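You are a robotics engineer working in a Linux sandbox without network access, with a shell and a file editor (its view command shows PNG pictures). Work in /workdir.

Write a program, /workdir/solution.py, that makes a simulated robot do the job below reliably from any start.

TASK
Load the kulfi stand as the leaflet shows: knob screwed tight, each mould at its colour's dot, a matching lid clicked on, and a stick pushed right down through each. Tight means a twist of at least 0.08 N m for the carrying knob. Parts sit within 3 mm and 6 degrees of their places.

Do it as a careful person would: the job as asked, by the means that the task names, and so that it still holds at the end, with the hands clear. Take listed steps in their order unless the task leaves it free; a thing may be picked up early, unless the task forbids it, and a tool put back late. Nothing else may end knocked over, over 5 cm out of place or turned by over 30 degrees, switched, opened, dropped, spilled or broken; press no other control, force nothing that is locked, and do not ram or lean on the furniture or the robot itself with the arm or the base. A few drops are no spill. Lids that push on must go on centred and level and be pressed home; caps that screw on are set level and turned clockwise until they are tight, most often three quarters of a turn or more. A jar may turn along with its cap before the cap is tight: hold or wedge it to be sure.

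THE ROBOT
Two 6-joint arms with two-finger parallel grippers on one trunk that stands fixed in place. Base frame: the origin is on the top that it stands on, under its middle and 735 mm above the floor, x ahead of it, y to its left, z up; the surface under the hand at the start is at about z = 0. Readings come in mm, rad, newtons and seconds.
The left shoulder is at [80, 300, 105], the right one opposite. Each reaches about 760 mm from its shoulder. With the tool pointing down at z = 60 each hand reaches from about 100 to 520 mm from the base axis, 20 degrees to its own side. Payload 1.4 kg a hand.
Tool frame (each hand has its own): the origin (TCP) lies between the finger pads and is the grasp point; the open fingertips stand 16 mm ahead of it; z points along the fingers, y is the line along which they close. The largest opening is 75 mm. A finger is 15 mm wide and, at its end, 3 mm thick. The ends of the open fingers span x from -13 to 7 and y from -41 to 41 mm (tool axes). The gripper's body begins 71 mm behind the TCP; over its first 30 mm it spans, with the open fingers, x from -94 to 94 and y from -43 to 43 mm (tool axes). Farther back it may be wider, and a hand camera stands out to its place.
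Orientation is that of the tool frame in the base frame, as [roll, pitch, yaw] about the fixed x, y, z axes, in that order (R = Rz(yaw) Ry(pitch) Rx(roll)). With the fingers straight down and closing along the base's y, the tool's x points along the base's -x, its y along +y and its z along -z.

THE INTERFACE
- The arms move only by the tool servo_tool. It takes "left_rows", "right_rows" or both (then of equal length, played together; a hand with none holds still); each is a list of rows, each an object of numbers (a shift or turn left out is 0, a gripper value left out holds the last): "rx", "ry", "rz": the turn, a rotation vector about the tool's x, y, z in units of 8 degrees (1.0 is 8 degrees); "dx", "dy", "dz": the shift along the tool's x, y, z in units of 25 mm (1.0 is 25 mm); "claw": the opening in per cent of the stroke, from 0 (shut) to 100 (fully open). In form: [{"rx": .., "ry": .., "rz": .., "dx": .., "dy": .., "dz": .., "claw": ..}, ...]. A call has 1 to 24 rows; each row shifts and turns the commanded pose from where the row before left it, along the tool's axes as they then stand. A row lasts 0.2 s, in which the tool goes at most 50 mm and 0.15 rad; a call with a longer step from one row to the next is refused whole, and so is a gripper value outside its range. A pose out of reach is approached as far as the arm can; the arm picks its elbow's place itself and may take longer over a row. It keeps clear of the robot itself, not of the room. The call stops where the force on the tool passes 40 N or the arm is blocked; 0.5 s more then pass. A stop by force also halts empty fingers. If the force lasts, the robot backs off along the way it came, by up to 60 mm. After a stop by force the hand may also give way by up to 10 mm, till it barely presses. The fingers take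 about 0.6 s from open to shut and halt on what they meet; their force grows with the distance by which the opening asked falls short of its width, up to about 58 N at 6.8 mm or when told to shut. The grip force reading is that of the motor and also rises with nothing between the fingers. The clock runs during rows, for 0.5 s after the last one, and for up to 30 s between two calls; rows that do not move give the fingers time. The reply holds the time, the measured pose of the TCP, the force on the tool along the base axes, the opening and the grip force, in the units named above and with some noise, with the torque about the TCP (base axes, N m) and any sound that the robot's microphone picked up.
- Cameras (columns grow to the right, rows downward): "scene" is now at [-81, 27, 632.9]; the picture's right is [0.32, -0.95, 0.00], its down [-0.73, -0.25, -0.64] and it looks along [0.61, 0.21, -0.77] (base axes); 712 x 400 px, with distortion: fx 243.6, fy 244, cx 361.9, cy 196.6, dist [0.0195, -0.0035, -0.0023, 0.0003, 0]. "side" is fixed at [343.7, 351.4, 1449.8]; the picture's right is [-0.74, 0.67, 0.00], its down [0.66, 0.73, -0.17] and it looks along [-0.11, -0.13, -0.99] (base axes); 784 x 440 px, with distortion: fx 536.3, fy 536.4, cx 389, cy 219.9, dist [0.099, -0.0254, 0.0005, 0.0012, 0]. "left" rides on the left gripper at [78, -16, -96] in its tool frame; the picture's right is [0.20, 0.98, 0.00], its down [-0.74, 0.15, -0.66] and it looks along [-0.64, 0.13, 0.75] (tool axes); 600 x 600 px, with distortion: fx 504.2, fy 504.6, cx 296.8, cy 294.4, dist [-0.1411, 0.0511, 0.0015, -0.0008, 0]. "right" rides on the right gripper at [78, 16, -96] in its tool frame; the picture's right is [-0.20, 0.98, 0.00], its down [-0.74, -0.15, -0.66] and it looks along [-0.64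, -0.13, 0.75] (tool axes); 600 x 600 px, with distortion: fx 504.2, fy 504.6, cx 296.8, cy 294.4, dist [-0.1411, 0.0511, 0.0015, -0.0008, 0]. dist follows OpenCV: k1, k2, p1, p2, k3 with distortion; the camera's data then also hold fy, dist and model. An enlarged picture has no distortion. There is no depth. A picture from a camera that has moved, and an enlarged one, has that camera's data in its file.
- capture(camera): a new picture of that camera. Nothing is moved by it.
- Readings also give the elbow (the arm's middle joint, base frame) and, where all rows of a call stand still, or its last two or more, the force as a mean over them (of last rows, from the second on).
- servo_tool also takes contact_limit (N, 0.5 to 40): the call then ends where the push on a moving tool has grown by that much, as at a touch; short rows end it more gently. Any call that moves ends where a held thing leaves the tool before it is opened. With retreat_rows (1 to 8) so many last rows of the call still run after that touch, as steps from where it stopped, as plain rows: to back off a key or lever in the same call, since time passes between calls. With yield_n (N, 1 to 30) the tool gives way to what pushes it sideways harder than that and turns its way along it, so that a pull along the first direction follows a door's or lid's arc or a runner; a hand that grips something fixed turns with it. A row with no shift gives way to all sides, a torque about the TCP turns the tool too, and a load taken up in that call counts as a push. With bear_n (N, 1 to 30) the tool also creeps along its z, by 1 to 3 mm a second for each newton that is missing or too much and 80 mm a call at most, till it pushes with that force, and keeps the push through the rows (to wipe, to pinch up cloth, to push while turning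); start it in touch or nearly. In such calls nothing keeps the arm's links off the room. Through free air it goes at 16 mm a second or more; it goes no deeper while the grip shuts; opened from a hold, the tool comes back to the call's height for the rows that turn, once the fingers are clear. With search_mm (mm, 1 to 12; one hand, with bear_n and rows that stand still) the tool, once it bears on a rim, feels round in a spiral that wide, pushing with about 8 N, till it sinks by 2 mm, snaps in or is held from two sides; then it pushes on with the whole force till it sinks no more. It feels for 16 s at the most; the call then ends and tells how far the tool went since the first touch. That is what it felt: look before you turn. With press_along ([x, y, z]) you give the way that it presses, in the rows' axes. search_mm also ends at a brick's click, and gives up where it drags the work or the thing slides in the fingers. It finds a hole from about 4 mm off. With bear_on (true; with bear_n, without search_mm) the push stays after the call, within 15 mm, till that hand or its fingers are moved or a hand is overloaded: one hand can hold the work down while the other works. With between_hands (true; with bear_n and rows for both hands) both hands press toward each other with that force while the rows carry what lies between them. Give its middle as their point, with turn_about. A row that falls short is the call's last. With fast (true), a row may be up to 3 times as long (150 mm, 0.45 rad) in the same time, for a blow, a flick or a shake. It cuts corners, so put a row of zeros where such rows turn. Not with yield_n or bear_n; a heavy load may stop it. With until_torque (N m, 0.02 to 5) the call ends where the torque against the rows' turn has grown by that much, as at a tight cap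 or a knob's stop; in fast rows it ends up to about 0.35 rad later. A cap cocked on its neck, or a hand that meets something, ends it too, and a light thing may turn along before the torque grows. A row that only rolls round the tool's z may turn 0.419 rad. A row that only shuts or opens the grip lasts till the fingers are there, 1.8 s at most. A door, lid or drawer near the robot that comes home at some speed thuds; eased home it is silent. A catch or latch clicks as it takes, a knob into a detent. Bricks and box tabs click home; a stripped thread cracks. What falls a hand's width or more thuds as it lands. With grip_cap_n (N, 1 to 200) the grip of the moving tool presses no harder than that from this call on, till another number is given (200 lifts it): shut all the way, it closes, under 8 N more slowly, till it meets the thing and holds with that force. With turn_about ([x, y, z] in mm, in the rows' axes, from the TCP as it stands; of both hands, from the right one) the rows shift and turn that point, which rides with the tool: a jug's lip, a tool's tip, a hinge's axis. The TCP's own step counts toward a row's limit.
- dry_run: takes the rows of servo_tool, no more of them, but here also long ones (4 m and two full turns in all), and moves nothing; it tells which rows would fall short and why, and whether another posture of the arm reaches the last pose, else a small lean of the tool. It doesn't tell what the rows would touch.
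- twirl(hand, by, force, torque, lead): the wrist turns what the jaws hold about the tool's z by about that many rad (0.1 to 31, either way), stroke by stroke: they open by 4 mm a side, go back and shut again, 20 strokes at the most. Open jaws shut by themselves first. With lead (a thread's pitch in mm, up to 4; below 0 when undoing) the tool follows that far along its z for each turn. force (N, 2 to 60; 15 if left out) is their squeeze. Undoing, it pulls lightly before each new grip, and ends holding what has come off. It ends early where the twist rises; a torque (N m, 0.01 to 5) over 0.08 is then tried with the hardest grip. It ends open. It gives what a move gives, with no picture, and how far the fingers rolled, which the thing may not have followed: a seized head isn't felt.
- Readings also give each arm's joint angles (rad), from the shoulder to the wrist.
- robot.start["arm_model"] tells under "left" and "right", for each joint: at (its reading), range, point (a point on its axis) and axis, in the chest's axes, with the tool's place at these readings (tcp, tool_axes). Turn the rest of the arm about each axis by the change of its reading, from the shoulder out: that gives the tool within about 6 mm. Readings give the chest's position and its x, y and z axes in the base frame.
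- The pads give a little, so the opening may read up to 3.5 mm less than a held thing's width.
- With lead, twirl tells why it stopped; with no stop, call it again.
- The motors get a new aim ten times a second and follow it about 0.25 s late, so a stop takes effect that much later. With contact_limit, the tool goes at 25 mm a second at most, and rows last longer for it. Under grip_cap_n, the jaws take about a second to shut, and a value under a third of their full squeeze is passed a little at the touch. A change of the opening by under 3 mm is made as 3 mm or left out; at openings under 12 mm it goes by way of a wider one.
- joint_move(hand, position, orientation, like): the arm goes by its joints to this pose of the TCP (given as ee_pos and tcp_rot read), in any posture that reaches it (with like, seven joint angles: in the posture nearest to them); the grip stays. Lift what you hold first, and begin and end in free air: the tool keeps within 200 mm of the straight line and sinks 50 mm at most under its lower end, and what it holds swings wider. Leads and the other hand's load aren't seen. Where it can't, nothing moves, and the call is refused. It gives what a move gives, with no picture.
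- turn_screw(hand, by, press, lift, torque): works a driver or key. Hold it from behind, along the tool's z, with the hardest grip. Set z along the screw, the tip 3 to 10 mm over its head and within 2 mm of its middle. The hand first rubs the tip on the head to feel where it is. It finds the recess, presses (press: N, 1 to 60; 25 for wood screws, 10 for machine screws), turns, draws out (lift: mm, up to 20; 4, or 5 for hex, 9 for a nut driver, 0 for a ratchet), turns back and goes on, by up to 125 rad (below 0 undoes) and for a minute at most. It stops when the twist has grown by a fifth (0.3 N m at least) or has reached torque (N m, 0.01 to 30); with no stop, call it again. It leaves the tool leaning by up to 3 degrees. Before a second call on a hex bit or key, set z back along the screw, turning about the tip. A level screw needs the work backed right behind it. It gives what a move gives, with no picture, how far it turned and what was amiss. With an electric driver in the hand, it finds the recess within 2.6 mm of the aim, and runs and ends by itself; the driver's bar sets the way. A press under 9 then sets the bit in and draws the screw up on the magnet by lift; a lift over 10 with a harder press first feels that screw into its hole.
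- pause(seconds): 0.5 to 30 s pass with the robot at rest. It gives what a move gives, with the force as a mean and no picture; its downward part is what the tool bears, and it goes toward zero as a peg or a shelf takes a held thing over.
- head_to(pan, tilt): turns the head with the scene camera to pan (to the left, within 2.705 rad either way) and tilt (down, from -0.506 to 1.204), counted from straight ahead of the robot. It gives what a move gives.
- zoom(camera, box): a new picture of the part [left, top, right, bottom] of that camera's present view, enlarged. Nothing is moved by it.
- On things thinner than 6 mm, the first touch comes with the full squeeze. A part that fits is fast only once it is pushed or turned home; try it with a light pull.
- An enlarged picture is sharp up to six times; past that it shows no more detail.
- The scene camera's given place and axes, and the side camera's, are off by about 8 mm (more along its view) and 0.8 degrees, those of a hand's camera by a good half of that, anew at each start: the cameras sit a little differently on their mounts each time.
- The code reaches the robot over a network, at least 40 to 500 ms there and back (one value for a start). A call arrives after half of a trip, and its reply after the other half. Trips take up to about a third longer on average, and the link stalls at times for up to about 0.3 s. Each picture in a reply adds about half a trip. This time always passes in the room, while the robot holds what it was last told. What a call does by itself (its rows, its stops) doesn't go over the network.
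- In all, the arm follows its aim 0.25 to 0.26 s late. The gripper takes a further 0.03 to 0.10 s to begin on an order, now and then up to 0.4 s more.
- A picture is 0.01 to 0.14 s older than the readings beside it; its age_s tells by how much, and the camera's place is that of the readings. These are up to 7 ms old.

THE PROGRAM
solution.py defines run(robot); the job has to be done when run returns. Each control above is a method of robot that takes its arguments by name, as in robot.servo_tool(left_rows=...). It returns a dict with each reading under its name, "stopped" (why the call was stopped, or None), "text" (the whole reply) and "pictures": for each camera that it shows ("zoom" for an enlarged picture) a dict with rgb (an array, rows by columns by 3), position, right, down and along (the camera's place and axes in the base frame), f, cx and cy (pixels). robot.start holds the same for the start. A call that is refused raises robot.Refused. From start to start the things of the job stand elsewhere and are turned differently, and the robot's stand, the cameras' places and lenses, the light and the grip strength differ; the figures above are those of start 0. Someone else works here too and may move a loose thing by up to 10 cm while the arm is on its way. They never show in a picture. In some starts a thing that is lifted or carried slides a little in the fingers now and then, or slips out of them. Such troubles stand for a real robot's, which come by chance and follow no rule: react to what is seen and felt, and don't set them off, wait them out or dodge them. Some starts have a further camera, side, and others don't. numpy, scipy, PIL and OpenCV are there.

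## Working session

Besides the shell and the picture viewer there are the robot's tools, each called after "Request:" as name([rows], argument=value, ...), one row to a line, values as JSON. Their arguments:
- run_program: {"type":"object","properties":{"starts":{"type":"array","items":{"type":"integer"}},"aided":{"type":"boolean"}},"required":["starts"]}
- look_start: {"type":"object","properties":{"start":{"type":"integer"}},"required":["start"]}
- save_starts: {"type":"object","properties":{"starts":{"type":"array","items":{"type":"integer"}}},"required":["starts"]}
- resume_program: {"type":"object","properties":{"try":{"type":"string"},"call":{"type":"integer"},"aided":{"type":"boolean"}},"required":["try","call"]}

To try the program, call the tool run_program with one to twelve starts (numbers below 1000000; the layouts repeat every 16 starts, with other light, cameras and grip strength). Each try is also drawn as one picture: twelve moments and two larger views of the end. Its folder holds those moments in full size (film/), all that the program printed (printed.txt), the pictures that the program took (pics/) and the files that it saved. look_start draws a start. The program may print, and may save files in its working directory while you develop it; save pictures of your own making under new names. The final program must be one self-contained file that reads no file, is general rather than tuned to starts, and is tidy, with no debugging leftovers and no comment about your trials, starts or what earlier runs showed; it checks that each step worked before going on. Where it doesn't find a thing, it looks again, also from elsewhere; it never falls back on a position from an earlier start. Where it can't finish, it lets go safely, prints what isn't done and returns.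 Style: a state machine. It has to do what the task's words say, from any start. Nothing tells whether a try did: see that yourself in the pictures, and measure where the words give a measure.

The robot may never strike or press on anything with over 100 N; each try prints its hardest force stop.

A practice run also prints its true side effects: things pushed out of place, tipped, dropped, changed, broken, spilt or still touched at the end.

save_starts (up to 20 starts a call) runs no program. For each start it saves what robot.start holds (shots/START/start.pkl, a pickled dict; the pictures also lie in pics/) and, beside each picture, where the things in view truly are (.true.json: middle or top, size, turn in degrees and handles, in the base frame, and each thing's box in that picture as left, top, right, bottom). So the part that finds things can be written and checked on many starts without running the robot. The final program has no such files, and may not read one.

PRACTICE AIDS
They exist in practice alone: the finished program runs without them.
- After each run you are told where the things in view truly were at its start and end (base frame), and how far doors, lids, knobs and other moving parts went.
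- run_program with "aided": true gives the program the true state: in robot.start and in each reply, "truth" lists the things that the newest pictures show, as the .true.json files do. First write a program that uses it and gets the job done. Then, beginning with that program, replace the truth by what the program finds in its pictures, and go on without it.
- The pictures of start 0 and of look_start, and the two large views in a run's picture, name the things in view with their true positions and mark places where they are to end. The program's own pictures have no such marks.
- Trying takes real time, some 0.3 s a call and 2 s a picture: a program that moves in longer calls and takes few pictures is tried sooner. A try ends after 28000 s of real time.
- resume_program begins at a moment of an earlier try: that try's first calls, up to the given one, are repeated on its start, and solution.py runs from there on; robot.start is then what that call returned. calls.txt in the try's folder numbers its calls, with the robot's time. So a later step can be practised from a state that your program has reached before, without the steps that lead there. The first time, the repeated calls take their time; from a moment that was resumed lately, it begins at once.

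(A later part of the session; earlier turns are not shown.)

```bash
cd /workdir; cat runs/003*/printed.txt | cut -c1-330; ls runs/003*/pics | head -20; ls runs/003*/pics | wc -l
```

```text
still t 1.0 real 0.54 [306.5, -296.7, 126.2] [3.134, -0.018, 3.141] [-0.9, -0.2, 0.8] 75.0 [] None
time: 1.0
left_ee_pos: [306.1, 297.5, 128.9]
left_tcp_rot: [-3.141, -0.014, -3.14]
left_ft_force: [-0.1, -0.5, 0.4]
left_mean force: [-0.13, -0.23, 0.06]
left_wrist_torque: [-0.01, 0.01, 0.04]
left_opening: 75.0
left_grasp_force: 0.0
left_joint angles: [0.009, 0.08, 0.0, 1.73, 1.346, 1.571, 0.009]
left_elbow: [101.1, 300.0, 368.0]
right_ee_pos: [306.5, -296.7, 126.2]
right_tcp_rot: [3.134, -0.018, 3.141]
right_ft_force: [-0.9, -0.2, 0.8]
right_mean force: [-0.09, 0.29, 0.08]
right_wrist_torque: [0.0, 0.0, 0.02]
right_opening: 75.0
right_grasp_force: 0.0
right_joint angles: [0.009, 0.086, 0.0, 1.735, 1.339, 1.564, 0.009]
right_elbow: [102.9, -300.0, 367.9]
right joints allow a turn about the tool's z of: [2.094, -2.094]
chest position: [0.0, -0.1, 104.9]
chest axes: [[1.0, 0.0, 0.0], [0.0, 1.0, 0.0], [0.0, 0.0, 1.0]]
head pan, tilt: [0.045, 1.033]
dict_keys(['stopped', 'text', 'time', 'left_ee_pos', 'left_tcp_rot', 'left_ft_force', 'left_mean force', 'left_wrist_torque', 'left_opening', 'left_grasp_force', 'left_joint angles', 'left_elbow', 'right_ee_pos', 'right_tcp_rot', 'right_ft_force', 'right_mean force', 'right_wrist_torque', 'right_opening', 'right_grasp_force', 'r
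still t 2.0 real 0.44 [306.5, -296.7, 126.2] [3.134, -0.018, 3.141] [0.5, -0.4, 0.9] 75.0 [] None
up75 t 3.1 real 0.57 [308.5, -295.9, 174.5] [3.135, -0.01, -3.14] [-1.7, -1.6, -2.0] 75.0 [] None
still t 4.1 real 0.54 [308.6, -295.9, 174.5] [3.135, -0.01, -3.14] [-1.7, 0.4, -2.1] 75.0 [] None
Traceback (most recent call last):
  File "solution.py", line 11, in run
    t0=time.time(); r=robot.joint_move(hand='right',position=[300,-200,200],orientation=[np.pi,0,np.pi]); show('jm',r,t0); print(r['text'])
                      ~~~~~~~~~~~~~~~~^^^^^^^^^^^^^^^^^^^^^^^^^^^^^^^^^^^^^^^^^^^^^^^^^^^^^^^^^^^^^^^^^^
Refused: it found no way there; nothing moved
000_left.json
000_left.png
000_right.json
000_right.png
000_scene.json
000_scene.png
000_side.json
000_side.png
8
```

```bash
cd /workdir; cat > dev/base0.py <<'EOF'
import numpy as np, json, time, pickle
from scipy.spatial.transform import Rotation as Rot
def toolR(az,tilt):
    az=np.radians(az);tilt=np.radians(tilt)
    f=np.array([np.cos(az),np.sin(az),0]); u=np.array([0,0,1.])
    z=f*np.sin(tilt)-u*np.cos(tilt); x=-f*np.cos(tilt)-u*np.sin(tilt)
    return np.c_[x,np.cross(z,x),z]
def pose(r,h): return np.array(r[h+'_ee_pos']),Rot.from_euler('xyz',r[h+'_tcp_rot']).as_matrix()
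def rows(p0,R0,p1,R1,step=30,claw=None):
    rv=Rot.from_matrix(R0.T@R1).as_rotvec()
    n=max(1,int(np.ceil(max(np.linalg.norm(p1-p0)/step,np.linalg.norm(rv)/0.12))))
    out=[];R=R0.copy()
    for i in range(n):
        d=R.T@(p1-p0)/n/25; w=np.degrees(rv)/n/8
        out.append(dict(dx=d[0],dy=d[1],dz=d[2],rx=w[0],ry=w[1],rz=w[2]))
        if claw is not None: out[-1]['claw']=claw
        R=R@Rot.from_rotvec(rv/n).as_matrix()
    return out
def show(tag,r,h='right'):
    print(tag,'t',r.get('time'),r[h+'_ee_pos'],r[h+'_tcp_rot'],r[h+'_ft_force'],r[h+'_opening'],r[h+'_joint angles'],r['stopped'])
EOF
cat dev/base0.py > solution.py; cat >> solution.py <<'EOF'
def run(robot):
    r=robot.start
    def go(h,p,R):
        nonlocal r
        p0,R0=pose(r,h)
        r=robot.servo_tool(**{h+'_rows':rows(p0,R0,np.array(p,float),R)}); show('go %s'%(p,),r,h)
    go('right',[306,-297,165],toolR(0,0))
    go('right',[300,-280,210],toolR(20,25))
    go('right',[290,-170,190],toolR(30,25))
    robot.capture(camera='right')
    for k in range(3):
        r=robot.servo_tool(right_rows=[{}]); show('zero',r)
    for d in (1,1,1,1,1,1,-1,-1,-1,-1,-1,-1,-1,-1):
        r=robot.servo_tool(right_rows=[{'dy':d/25}]); show('dy%d'%d,r)
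    for d in (2,2,2,2,2,-2,-2,-2,-2,-2,-2):
        r=robot.servo_tool(right_rows=[{'dx':d/25}]); show('dx%d'%d,r)
    for d in (2,2,2,2,2,-2,-2,-2,-2,-2,-2):
        r=robot.servo_tool(right_rows=[{'dz':d/25}]); show('dz%d'%d,r)
    e=Rot.from_matrix(toolR(30,25)).as_euler('xyz').tolist()
    r=robot.joint_move(hand='right',position=[290,-170,200],orientation=e); show('jm',r); print(e)
    r=robot.joint_move(hand='right',position=[292,-170,200],orientation=e); show('jm',r)
    r=robot.joint_move(hand='right',position=[292,-168,200],orientation=e); show('jm',r)
    r=robot.pause(seconds=1); show('pause',r)
    t0=time.time(); r2=robot.dry_run(right_rows=[{'dx':-20}]); print(r2)
    t0=time.time(); r2=robot.capture(camera='right'); print(time.time()-t0, r2['text'], r2.keys())
    t0=time.time(); r2=robot.zoom(camera='right',box=[150,0,450,300]); print(time.time()-t0)
    t0=time.time(); r2=robot.zoom(camera='scene',box=[400,20,660,260]); print(time.time()-t0)
    go('left',[280,250,165],toolR(0,10))
    go('left',[250,120,200],toolR(-60,45))
    robot.capture(camera='left');robot.capture(camera='scene')
    robot.zoom(camera='scene',box=[200,20,460,260])
EOF
```

```text
(no output)
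```

Request:
run_program(starts=[2])

```text
start 2: the program ran to its end; ended at 42 s after 56 calls; force stops 0; side effects: none; picture: runs/004_start2/film.png
truly, at the start (base frame, mm): pista kulfi mould middle [262.0, 442.0, 57.0], turned -90.0 degrees; bamboo stick middle [208.0, -335.0, 70.0], turned -90.0 degrees; mango kulfi mould middle [188.0, 361.0, 57.0], turned -90.0 degrees; bamboo stick middle [278.0, -335.0, 70.0], turned -90.0 degrees; rose kulfi mould middle [337.0, 442.0, 57.0], turned -90.0 degrees; bamboo stick middle [348.0, -335.0, 70.0], turned -90.0 degrees; pista kulfi mould middle [338.0, 362.0, 57.0], turned -90.0 degrees; bamboo stick middle [228.0, -385.0, 70.0], turned -90.0 degrees; mango kulfi mould middle [187.0, 441.0, 57.0], turned -90.0 degrees; bamboo stick middle [298.0, -385.0, 70.0], turned -90.0 degrees; rose kulfi mould middle [263.0, 362.0, 57.0], turned -90.0 degrees; bamboo stick middle [368.0, -385.0, 70.0], turned -90.0 degrees; carrying knob middle [373.0, -70.0, 29.0], turned -90.0 degrees; mould lid middle [264.0, 187.0, 21.0], turned -90.0 degrees; mould lid middle [342.0, 272.0, 21.0], turned -90.0 degrees; mould lid middle [184.0, 271.0, 21.0], turned -90.0 degrees
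truly, at the end (base frame, mm): pista kulfi mould middle [262.0, 442.0, 57.0], turned -90.0 degrees; bamboo stick middle [208.0, -335.0, 70.0], turned -90.0 degrees; mango kulfi mould middle [188.0, 361.0, 57.0], turned -90.0 degrees; bamboo stick middle [278.0, -335.0, 70.0], turned -90.0 degrees; rose kulfi mould middle [337.0, 442.0, 57.0], turned -90.0 degrees; bamboo stick middle [348.0, -335.0, 70.0], turned -90.0 degrees; pista kulfi mould middle [338.0, 362.0, 57.0], turned -90.0 degrees; bamboo stick middle [228.0, -385.0, 70.0], turned -90.0 degrees; mango kulfi mould middle [187.0, 441.0, 57.0], turned -90.0 degrees; bamboo stick middle [298.0, -385.0, 70.0], turned -90.0 degrees; rose kulfi mould middle [263.0, 362.0, 57.0], turned -90.0 degrees; bamboo stick middle [368.0, -385.0, 70.0], turned -90.0 degrees; carrying knob middle [373.0, -70.0, 29.0], turned -90.0 degrees; mould lid middle [264.0, 187.0, 21.0], turned -90.0 degrees; mould lid middle [342.0, 272.0, 21.0], turned -90.0 degrees; mould lid middle [184.0, 271.0, 21.0], turned -90.0 degrees
, 1.566, -0.023] None
dz2 t 28.4 [293.8, -170.4, 185.1] [-3.136, 0.445, -2.609] [-0.6, -0.1, 1.0] 75.0 [0.506, -0.236, 0.0, 1.81, 1.122, 1.564, -0.024] None
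dz2 t 29.1 [295.3, -169.8, 184.0] [-3.137, 0.447, -2.609] [-0.4, 0.0, 1.0] 75.0 [0.504, -0.232, 0.0, 1.813, 1.115, 1.564, -0.024] None
dz-2 t 29.9 [295.4, -170.0, 184.0] [-3.137, 0.447, -2.609] [0.3, 2.4, 0.2] 75.0 [0.504, -0.232, 0.0, 1.813, 1.115, 1.564, -0.024] None
dz-2 t 30.6 [294.3, -170.2, 183.7] [-3.136, 0.443, -2.609] [-0.8, -0.4, -2.4] 75.0 [0.506, -0.232, 0.0, 1.812, 1.119, 1.566, -0.024] None
dz-2 t 31.4 [294.0, -170.7, 185.4] [-3.136, 0.443, -2.609] [-0.6, -0.1, -1.3] 75.0 [0.504, -0.232, 0.0, 1.806, 1.126, 1.564, -0.024] None
dz-2 t 32.1 [293.0, -170.2, 187.1] [-3.135, 0.442, -2.608] [-1.6, -2.2, -5.2] 75.0 [0.508, -0.232, 0.0, 1.798, 1.134, 1.566, -0.024] None
dz-2 t 32.9 [292.3, -171.1, 187.8] [-3.137, 0.44, -2.608] [1.2, 0.1, -2.3] 75.0 [0.506, -0.234, 0.0, 1.798, 1.14, 1.564, -0.024] None
dz-2 t 33.7 [291.8, -172.2, 189.4] [-3.136, 0.44, -2.609] [0.7, 0.3, -2.2] 75.0 [0.504, -0.237, 0.0, 1.792, 1.147, 1.564, -0.026] None
jm t 34.5 [290.0, -170.2, 199.4] [-3.14, 0.441, -2.614] [-4.4, -3.4, -6.7] 75.0 [0.513, -0.229, 0.0, 1.745, 1.185, 1.567, -0.012] None
[-3.141592653589793, 0.43633231299858233, -2.617993877991495]
jm t 35.2 [291.7, -169.9, 199.9] [-3.138, 0.44, -2.616] [0.6, 0.6, 2.0] 75.0 [0.511, -0.222, 0.0, 1.737, 1.187, 1.569, -0.012] None
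jm t 36.0 [291.6, -169.3, 199.4] [-3.14, 0.438, -2.616] [-0.4, -1.5, -1.3] 75.0 [0.515, -0.22, 0.0, 1.737, 1.187, 1.569, -0.01] None
pause t 37.5 [291.6, -169.3, 199.5] [-3.14, 0.438, -2.616] [-2.3, 0.0, -1.5] 75.0 [0.515, -0.22, 0.0, 1.737, 1.187, 1.569, -0.01] None
{'stopped': None, 'text': 'right hand would fall short: row 1 (row 1: joint 4 at its end (1 is at the shoulder); short by 359.0 mm and 0.0 rad; no clear posture reaches the last pose from here)', 'right hand would fall short': 'row 1 (row 1: joint 4 at its end (1 is at the shoulder); short by 359.0 mm and 0.0 rad; no clear posture reaches the last pose from here)', 'pictures': {}}
0.5909497737884521 taken dict_keys(['stopped', 'text', 'taken', 'pictures'])
0.45380544662475586
0.4217257499694824
go [280, 250, 165] t 39.0 [281.3, 249.0, 164.7] [-3.133, 0.171, -3.141] [-1.4, 2.4, -0.6] 75.0 [0.206, -0.15, 0.0, 1.789, 1.332, 1.597, 0.204] None
go [250, 120, 200] t 41.6 [249.0, 122.5, 198.3] [3.133, 0.775, 2.096] [2.0, -0.6, 3.4] 75.0 [0.625, -0.527, 0.0, 2.058, 0.88, 1.29, -0.309] None
```

```bash
cd /workdir; cat runs/004*/printed.txt | cut -c1-400 | head -47; ls runs/004*/pics/*.png
```

```text
go [306, -297, 165] t 1.0 [306.3, -297.2, 164.2] [3.138, -0.002, -3.141] [4.4, 1.5, 0.9] 75.0 [0.007, 0.08, 0.0, 1.587, 1.477, 1.567, 0.007] None
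go [300, -280, 210] t 2.5 [300.2, -279.2, 211.7] [-3.135, 0.428, -2.798] [-1.9, -2.0, -4.7] 75.0 [0.058, -0.278, 0.0, 1.724, 1.283, 1.461, -0.26] None
go [290, -170, 190] t 3.9 [288.7, -169.2, 190.5] [3.14, 0.447, -2.611] [0.0, -1.9, -3.0] 75.0 [0.518, -0.246, 0.0, 1.796, 1.145, 1.564, -0.01] None
zero t 4.7 [288.7, -169.1, 190.4] [3.138, 0.447, -2.611] [-0.7, -0.5, 0.7] 75.0 [0.518, -0.246, 0.0, 1.796, 1.145, 1.562, -0.012] None
zero t 5.5 [288.7, -169.1, 190.4] [3.138, 0.447, -2.611] [-0.1, -0.6, 0.2] 75.0 [0.518, -0.246, 0.0, 1.796, 1.145, 1.562, -0.012] None
zero t 6.2 [288.7, -169.1, 190.4] [3.138, 0.447, -2.611] [0.8, -0.8, 0.7] 75.0 [0.518, -0.246, 0.0, 1.796, 1.145, 1.562, -0.012] None
dy1 t 7.0 [288.7, -169.1, 190.4] [3.138, 0.447, -2.611] [0.1, -1.0, 0.0] 75.0 [0.518, -0.246, 0.0, 1.796, 1.145, 1.562, -0.012] None
dy1 t 7.8 [287.9, -167.9, 190.6] [3.14, 0.447, -2.611] [0.1, -1.1, 0.9] 75.0 [0.524, -0.246, 0.0, 1.796, 1.145, 1.566, -0.007] None
dy1 t 8.5 [287.7, -167.8, 190.5] [3.138, 0.447, -2.611] [0.7, 0.8, 0.6] 75.0 [0.524, -0.246, 0.0, 1.796, 1.145, 1.566, -0.005] None
dy1 t 9.3 [287.3, -166.6, 190.3] [3.14, 0.447, -2.611] [0.8, -0.1, 0.8] 75.0 [0.529, -0.246, 0.0, 1.796, 1.145, 1.567, -0.002] None
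dy1 t 10.1 [286.4, -165.3, 190.3] [3.14, 0.447, -2.611] [-0.2, -1.6, 0.1] 75.0 [0.536, -0.246, 0.0, 1.796, 1.145, 1.571, 0.003] None
dy1 t 10.9 [285.8, -164.6, 190.4] [3.138, 0.447, -2.611] [1.9, -1.6, 1.1] 75.0 [0.539, -0.246, 0.0, 1.796, 1.145, 1.571, 0.007] None
dy-1 t 11.6 [286.1, -165.1, 190.3] [3.136, 0.447, -2.613] [4.4, 3.3, 3.6] 75.0 [0.536, -0.246, 0.0, 1.798, 1.145, 1.569, 0.005] None
dy-1 t 12.4 [286.0, -164.7, 190.2] [3.138, 0.445, -2.611] [1.8, 0.5, 0.3] 75.0 [0.538, -0.246, 0.0, 1.798, 1.145, 1.571, 0.007] None
dy-1 t 13.2 [286.2, -165.9, 189.6] [3.138, 0.445, -2.615] [0.5, 1.5, 1.6] 75.0 [0.532, -0.246, 0.0, 1.799, 1.145, 1.569, 0.005] None
dy-1 t 13.9 [286.8, -166.8, 189.7] [3.14, 0.445, -2.616] [0.6, 0.9, 0.6] 75.0 [0.529, -0.246, 0.0, 1.799, 1.145, 1.569, 0.003] None
dy-1 t 14.7 [287.9, -168.8, 189.8] [3.14, 0.445, -2.616] [-0.6, 0.9, 0.4] 75.0 [0.522, -0.246, 0.0, 1.799, 1.145, 1.569, -0.003] None
dy-1 t 15.4 [288.5, -169.4, 189.6] [3.141, 0.445, -2.616] [-0.6, 0.0, 0.6] 75.0 [0.52, -0.246, 0.0, 1.799, 1.145, 1.569, -0.005] None
dy-1 t 16.2 [288.6, -170.2, 189.8] [-3.14, 0.443, -2.615] [-0.1, 2.1, -1.0] 75.0 [0.515, -0.246, 0.0, 1.798, 1.145, 1.567, -0.01] None
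dy-1 t 16.9 [290.0, -172.3, 189.8] [-3.138, 0.445, -2.611] [0.4, 0.7, -0.1] 75.0 [0.506, -0.246, 0.0, 1.799, 1.145, 1.564, -0.023] None
dx2 t 17.7 [288.9, -172.8, 188.6] [-3.138, 0.442, -2.611] [1.0, 0.5, 2.2] 75.0 [0.508, -0.25, 0.0, 1.805, 1.145, 1.566, -0.021] None
dx2 t 18.5 [287.1, -173.6, 187.4] [-3.138, 0.439, -2.611] [2.3, 0.9, 1.1] 75.0 [0.508, -0.257, 0.0, 1.815, 1.143, 1.564, -0.021] None
dx2 t 19.2 [285.6, -175.0, 185.7] [-3.138, 0.439, -2.611] [3.0, 2.9, 4.6] 75.0 [0.506, -0.264, 0.0, 1.827, 1.14, 1.564, -0.023] None
dx2 t 20.0 [283.7, -175.5, 185.3] [-3.138, 0.44, -2.609] [0.8, 1.1, 2.0] 75.0 [0.508, -0.272, 0.0, 1.834, 1.14, 1.566, -0.023] None
dx2 t 20.8 [282.3, -176.7, 184.7] [-3.138, 0.44, -2.609] [3.8, 3.5, 5.0] 75.0 [0.506, -0.279, 0.0, 1.841, 1.14, 1.564, -0.023] None
dx-2 t 21.5 [283.4, -176.1, 185.3] [-3.136, 0.441, -2.61] [-2.0, -1.3, -1.9] 75.0 [0.506, -0.276, 0.0, 1.838, 1.138, 1.564, -0.023] None
dx-2 t 22.3 [284.1, -175.7, 185.7] [-3.136, 0.441, -2.61] [-1.1, -0.6, -2.0] 75.0 [0.506, -0.272, 0.0, 1.834, 1.138, 1.564, -0.023] None
dx-2 t 23.1 [286.9, -174.6, 186.8] [-3.138, 0.443, -2.611] [1.5, 1.9, 2.6] 75.0 [0.504, -0.264, 0.0, 1.822, 1.138, 1.564, -0.024] None
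dx-2 t 23.8 [287.4, -174.1, 187.1] [-3.137, 0.445, -2.609] [-2.0, 0.1, -0.9] 75.0 [0.506, -0.26, 0.0, 1.819, 1.138, 1.564, -0.023] None
dx-2 t 24.6 [289.6, -172.5, 189.0] [-3.137, 0.445, -2.609] [-4.4, -3.1, -5.0] 75.0 [0.506, -0.25, 0.0, 1.805, 1.14, 1.566, -0.023] None
dx-2 t 25.3 [291.2, -171.5, 189.4] [-3.136, 0.447, -2.607] [-1.8, -1.2, -0.5] 75.0 [0.508, -0.244, 0.0, 1.798, 1.141, 1.566, -0.023] None
dz2 t 26.1 [291.4, -171.6, 188.8] [-3.136, 0.443, -2.609] [-0.8, -0.1, 0.2] 75.0 [0.506, -0.241, 0.0, 1.798, 1.14, 1.564, -0.024] None
dz2 t 26.8 [292.3, -170.8, 188.3] [-3.136, 0.447, -2.607] [-0.3, 0.2, 1.0] 75.0 [0.508, -0.239, 0.0, 1.799, 1.134, 1.566, -0.024] None
dz2 t 27.6 [293.3, -170.2, 186.7] [-3.136, 0.445, -2.607] [-0.7, 0.0, 0.5] 75.0 [0.508, -0.236, 0.0, 1.803, 1.129, 1.566, -0.023] None
dz2 t 28.4 [293.8, -170.4, 185.1] [-3.136, 0.445, -2.609] [-0.6, -0.1, 1.0] 75.0 [0.506, -0.236, 0.0, 1.81, 1.122, 1.564, -0.024] None
dz2 t 29.1 [295.3, -169.8, 184.0] [-3.137, 0.447, -2.609] [-0.4, 0.0, 1.0] 75.0 [0.504, -0.232, 0.0, 1.813, 1.115, 1.564, -0.024] None
dz-2 t 29.9 [295.4, -170.0, 184.0] [-3.137, 0.447, -2.609] [0.3, 2.4, 0.2] 75.0 [0.504, -0.232, 0.0, 1.813, 1.115, 1.564, -0.024] None
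dz-2 t 30.6 [294.3, -170.2, 183.7] [-3.136, 0.443, -2.609] [-0.8, -0.4, -2.4] 75.0 [0.506, -0.232, 0.0, 1.812, 1.119, 1.566, -0.024] None
dz-2 t 31.4 [294.0, -170.7, 185.4] [-3.136, 0.443, -2.609] [-0.6, -0.1, -1.3] 75.0 [0.504, -0.232, 0.0, 1.806, 1.126, 1.564, -0.024] None
dz-2 t 32.1 [293.0, -170.2, 187.1] [-3.135, 0.442, -2.608] [-1.6, -2.2, -5.2] 75.0 [0.508, -0.232, 0.0, 1.798, 1.134, 1.566, -0.024] None
dz-2 t 32.9 [292.3, -171.1, 187.8] [-3.137, 0.44, -2.608] [1.2, 0.1, -2.3] 75.0 [0.506, -0.234, 0.0, 1.798, 1.14, 1.564, -0.024] None
dz-2 t 33.7 [291.8, -172.2, 189.4] [-3.136, 0.44, -2.609] [0.7, 0.3, -2.2] 75.0 [0.504, -0.237, 0.0, 1.792, 1.147, 1.564, -0.026] None
jm t 34.5 [290.0, -170.2, 199.4] [-3.14, 0.441, -2.614] [-4.4, -3.4, -6.7] 75.0 [0.513, -0.229, 0.0, 1.745, 1.185, 1.567, -0.012] None
[-3.141592653589793, 0.43633231299858233, -2.617993877991495]
jm t 35.2 [291.7, -169.9, 199.9] [-3.138, 0.44, -2.616] [0.6, 0.6, 2.0] 75.0 [0.511, -0.222, 0.0, 1.737, 1.187, 1.569, -0.012] None
jm t 36.0 [291.6, -169.3, 199.4] [-3.14, 0.438, -2.616] [-0.4, -1.5, -1.3] 75.0 [0.515, -0.22, 0.0, 1.737, 1.187, 1.569, -0.01] None
pause t 37.5 [291.6, -169.3, 199.5] [-3.14, 0.438, -2.616] [-2.3, 0.0, -1.5] 75.0 [0.515, -0.22, 0.0, 1.737, 1.187, 1.569, -0.01] None
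runs/004_start2/pics/000_left.png
runs/004_start2/pics/000_right.png
runs/004_start2/pics/000_scene.png
runs/004_start2/pics/000_side.png
runs/004_start2/pics/004_right.png
runs/004_start2/pics/056_right.png
runs/004_start2/pics/057_zoom.png
runs/004_start2/pics/058_zoom.png
runs/004_start2/pics/061_left.png
runs/004_start2/pics/062_scene.png
runs/004_start2/pics/063_zoom.png
```

```bash
cd /workdir; cat > dev/mont.py <<'EOF'
import sys,cv2,numpy as np
def mont(fs,out,cols=2,h=None,label=True):
    ims=[cv2.imread(f) if isinstance(f,str) else f for f in fs]
    if h: ims=[cv2.resize(i,(int(i.shape[1]*h/i.shape[0]),h),interpolation=cv2.INTER_AREA) for i in ims]
    W=max(i.shape[1] for i in ims);rows=[]
    for a in range(0,len(ims),cols):
        H=max(i.shape[0] for i in ims[a:a+cols]); row=np.zeros((H,W*cols,3),np.uint8)
        for j,i in enumerate(ims[a:a+cols]):
            row[:i.shape[0],j*W:j*W+i.shape[1]]=i
            if label and isinstance(fs[a+j],str): cv2.putText(row,fs[a+j].split('/')[-1][:-4],(j*W+4,16),0,0.5,(0,255,255),1)
        rows.append(row)
    cv2.imwrite(out,np.vstack(rows))
if __name__=='__main__':
    mont(sys.argv[3:],'/tmp/a.png',int(sys.argv[1]),int(sys.argv[2]) or None)
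EOF
P=runs/004_start2/pics; python3 dev/mont.py 2 0 $P/056_right.png $P/057_zoom.png $P/061_left.png $P/062_scene.png $P/058_zoom.png $P/063_zoom.png
```

```text
(no output)
```

View /tmp/a.png

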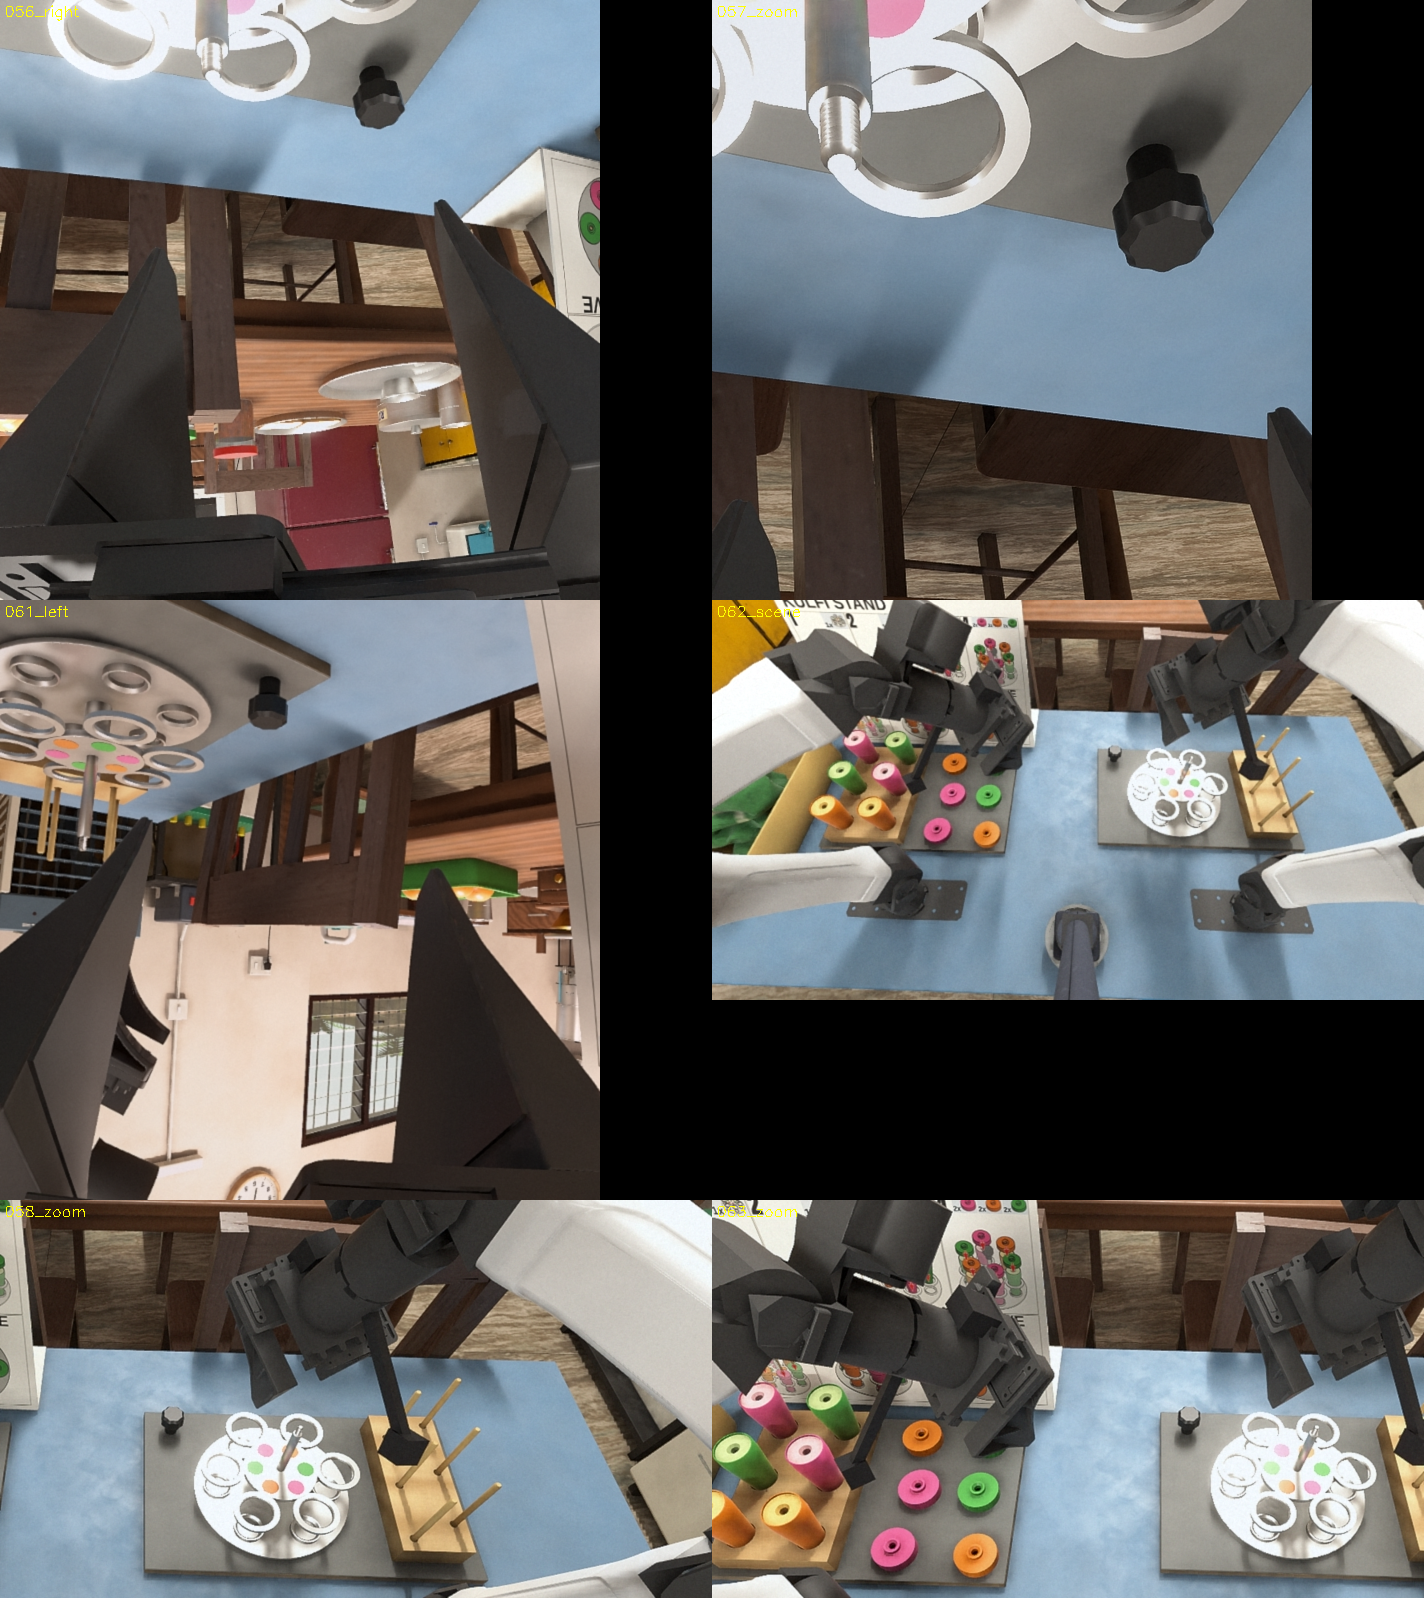

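```bash
cd /workdir
cat dev/base0.py > solution.py; sed -n '/^def rotm/,/^def toolR/p' dev/kin0.py | head -n -1 >> solution.py; cat >> solution.py <<'EOF'
def run(robot):
    r=robot.start; log=[]
    K={h:Kin(r,h) for h in ('left','right')}
    knob=[t for t in r['truth'] if 'knob' in t['name']][0]['centre']
    C=np.array([knob[0]-95,knob[1]-110,0.])
    def go(h,p,az,tilt):
        nonlocal r
        R=toolR(az,tilt); q,e=K[h].ik(np.array(p,float),R)
        if e>0.1: print('skip',h,p,az,tilt); return False
        q0=np.array(r[h+'_joint angles'])[[0,1,3,4,5,6]]
        n=int(np.ceil(np.abs(q-q0).max()/0.07)); out=[]; pa,Ra=K[h].fk(q0)
        for i in range(1,n+1):
            pb,Rb=K[h].fk(q0+(q-q0)*i/n); out+=rows(pa,Ra,pb,Rb,45); pa,Ra=pb,Rb
        for a in range(0,len(out),24): r=robot.servo_tool(**{h+'_rows':out[a:a+24]})
        show('go',r,h); return True
    def snap(h,boxes=([0,0,600,600],[110,0,490,380])):
        for b in boxes:
            z=robot.zoom(camera=h,box=b); p=z['pictures']['zoom']
            log.append(dict(hand=h,pic=p,read={k:v for k,v in r.items() if k not in('pictures','text','truth')}))
    go('right',[306,-297,165],0,5)
    for az,tilt in ((0,0),(-30,0),(-30,15),(0,15),(0,30),(30,30),(30,15),(30,0),(60,0),(90,0),(90,15),(60,15),(60,30),(30,8),(120,5)):
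        f=np.array([np.cos(np.radians(az)),np.sin(np.radians(az)),0])
        p=C-f*(25+tilt*3.5); p[2]={0:160,5:160,8:170,15:175,30:185}[tilt]
        if go('right',p,az,tilt): snap('right')
    go('right',[200,-400,170],-40,15)
    M=np.mean([t['centre'] for t in r['truth'] if 'kulfi' in t['name'] and t['tilt']==0] or [[270,400,0]],axis=0)
    M=np.mean([t['centre'] for t in robot.start['truth'] if 'kulfi' in t['name'] and t['tilt']==0],axis=0)
    go('left',[270,297,160],0,5)
    for dy,az,tilt,z in ((-60,30,0,160),(0,0,0,160),(0,0,15,170),(0,40,15,170),(0,40,0,160),(0,80,0,160),(0,-30,0,160),(-170,0,0,140),(-170,-30,0,140),(-170,-30,20,150),(-170,-60,0,140),(-170,30,0,140),(-170,0,10,100)):
        f=np.array([np.cos(np.radians(az)),np.sin(np.radians(az)),0])
        p=M+[0,dy,0]-f*(25+tilt*3.); p[2]=z
        if go('left',p,az,tilt): snap('left')
    go('left',[200,250,160],0,10); go('left',[150,480,160],60,10)
    for box in ([0,0,712,400],[100,120,330,260],[370,120,600,260],[400,130,520,230]):
        z=robot.zoom(camera='scene',box=box); log.append(dict(hand='scene',pic=z['pictures']['zoom']))
    pickle.dump(dict(start=robot.start,log=log),open('data.pkl','wb'))
EOF
```

```text
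(no output)
```

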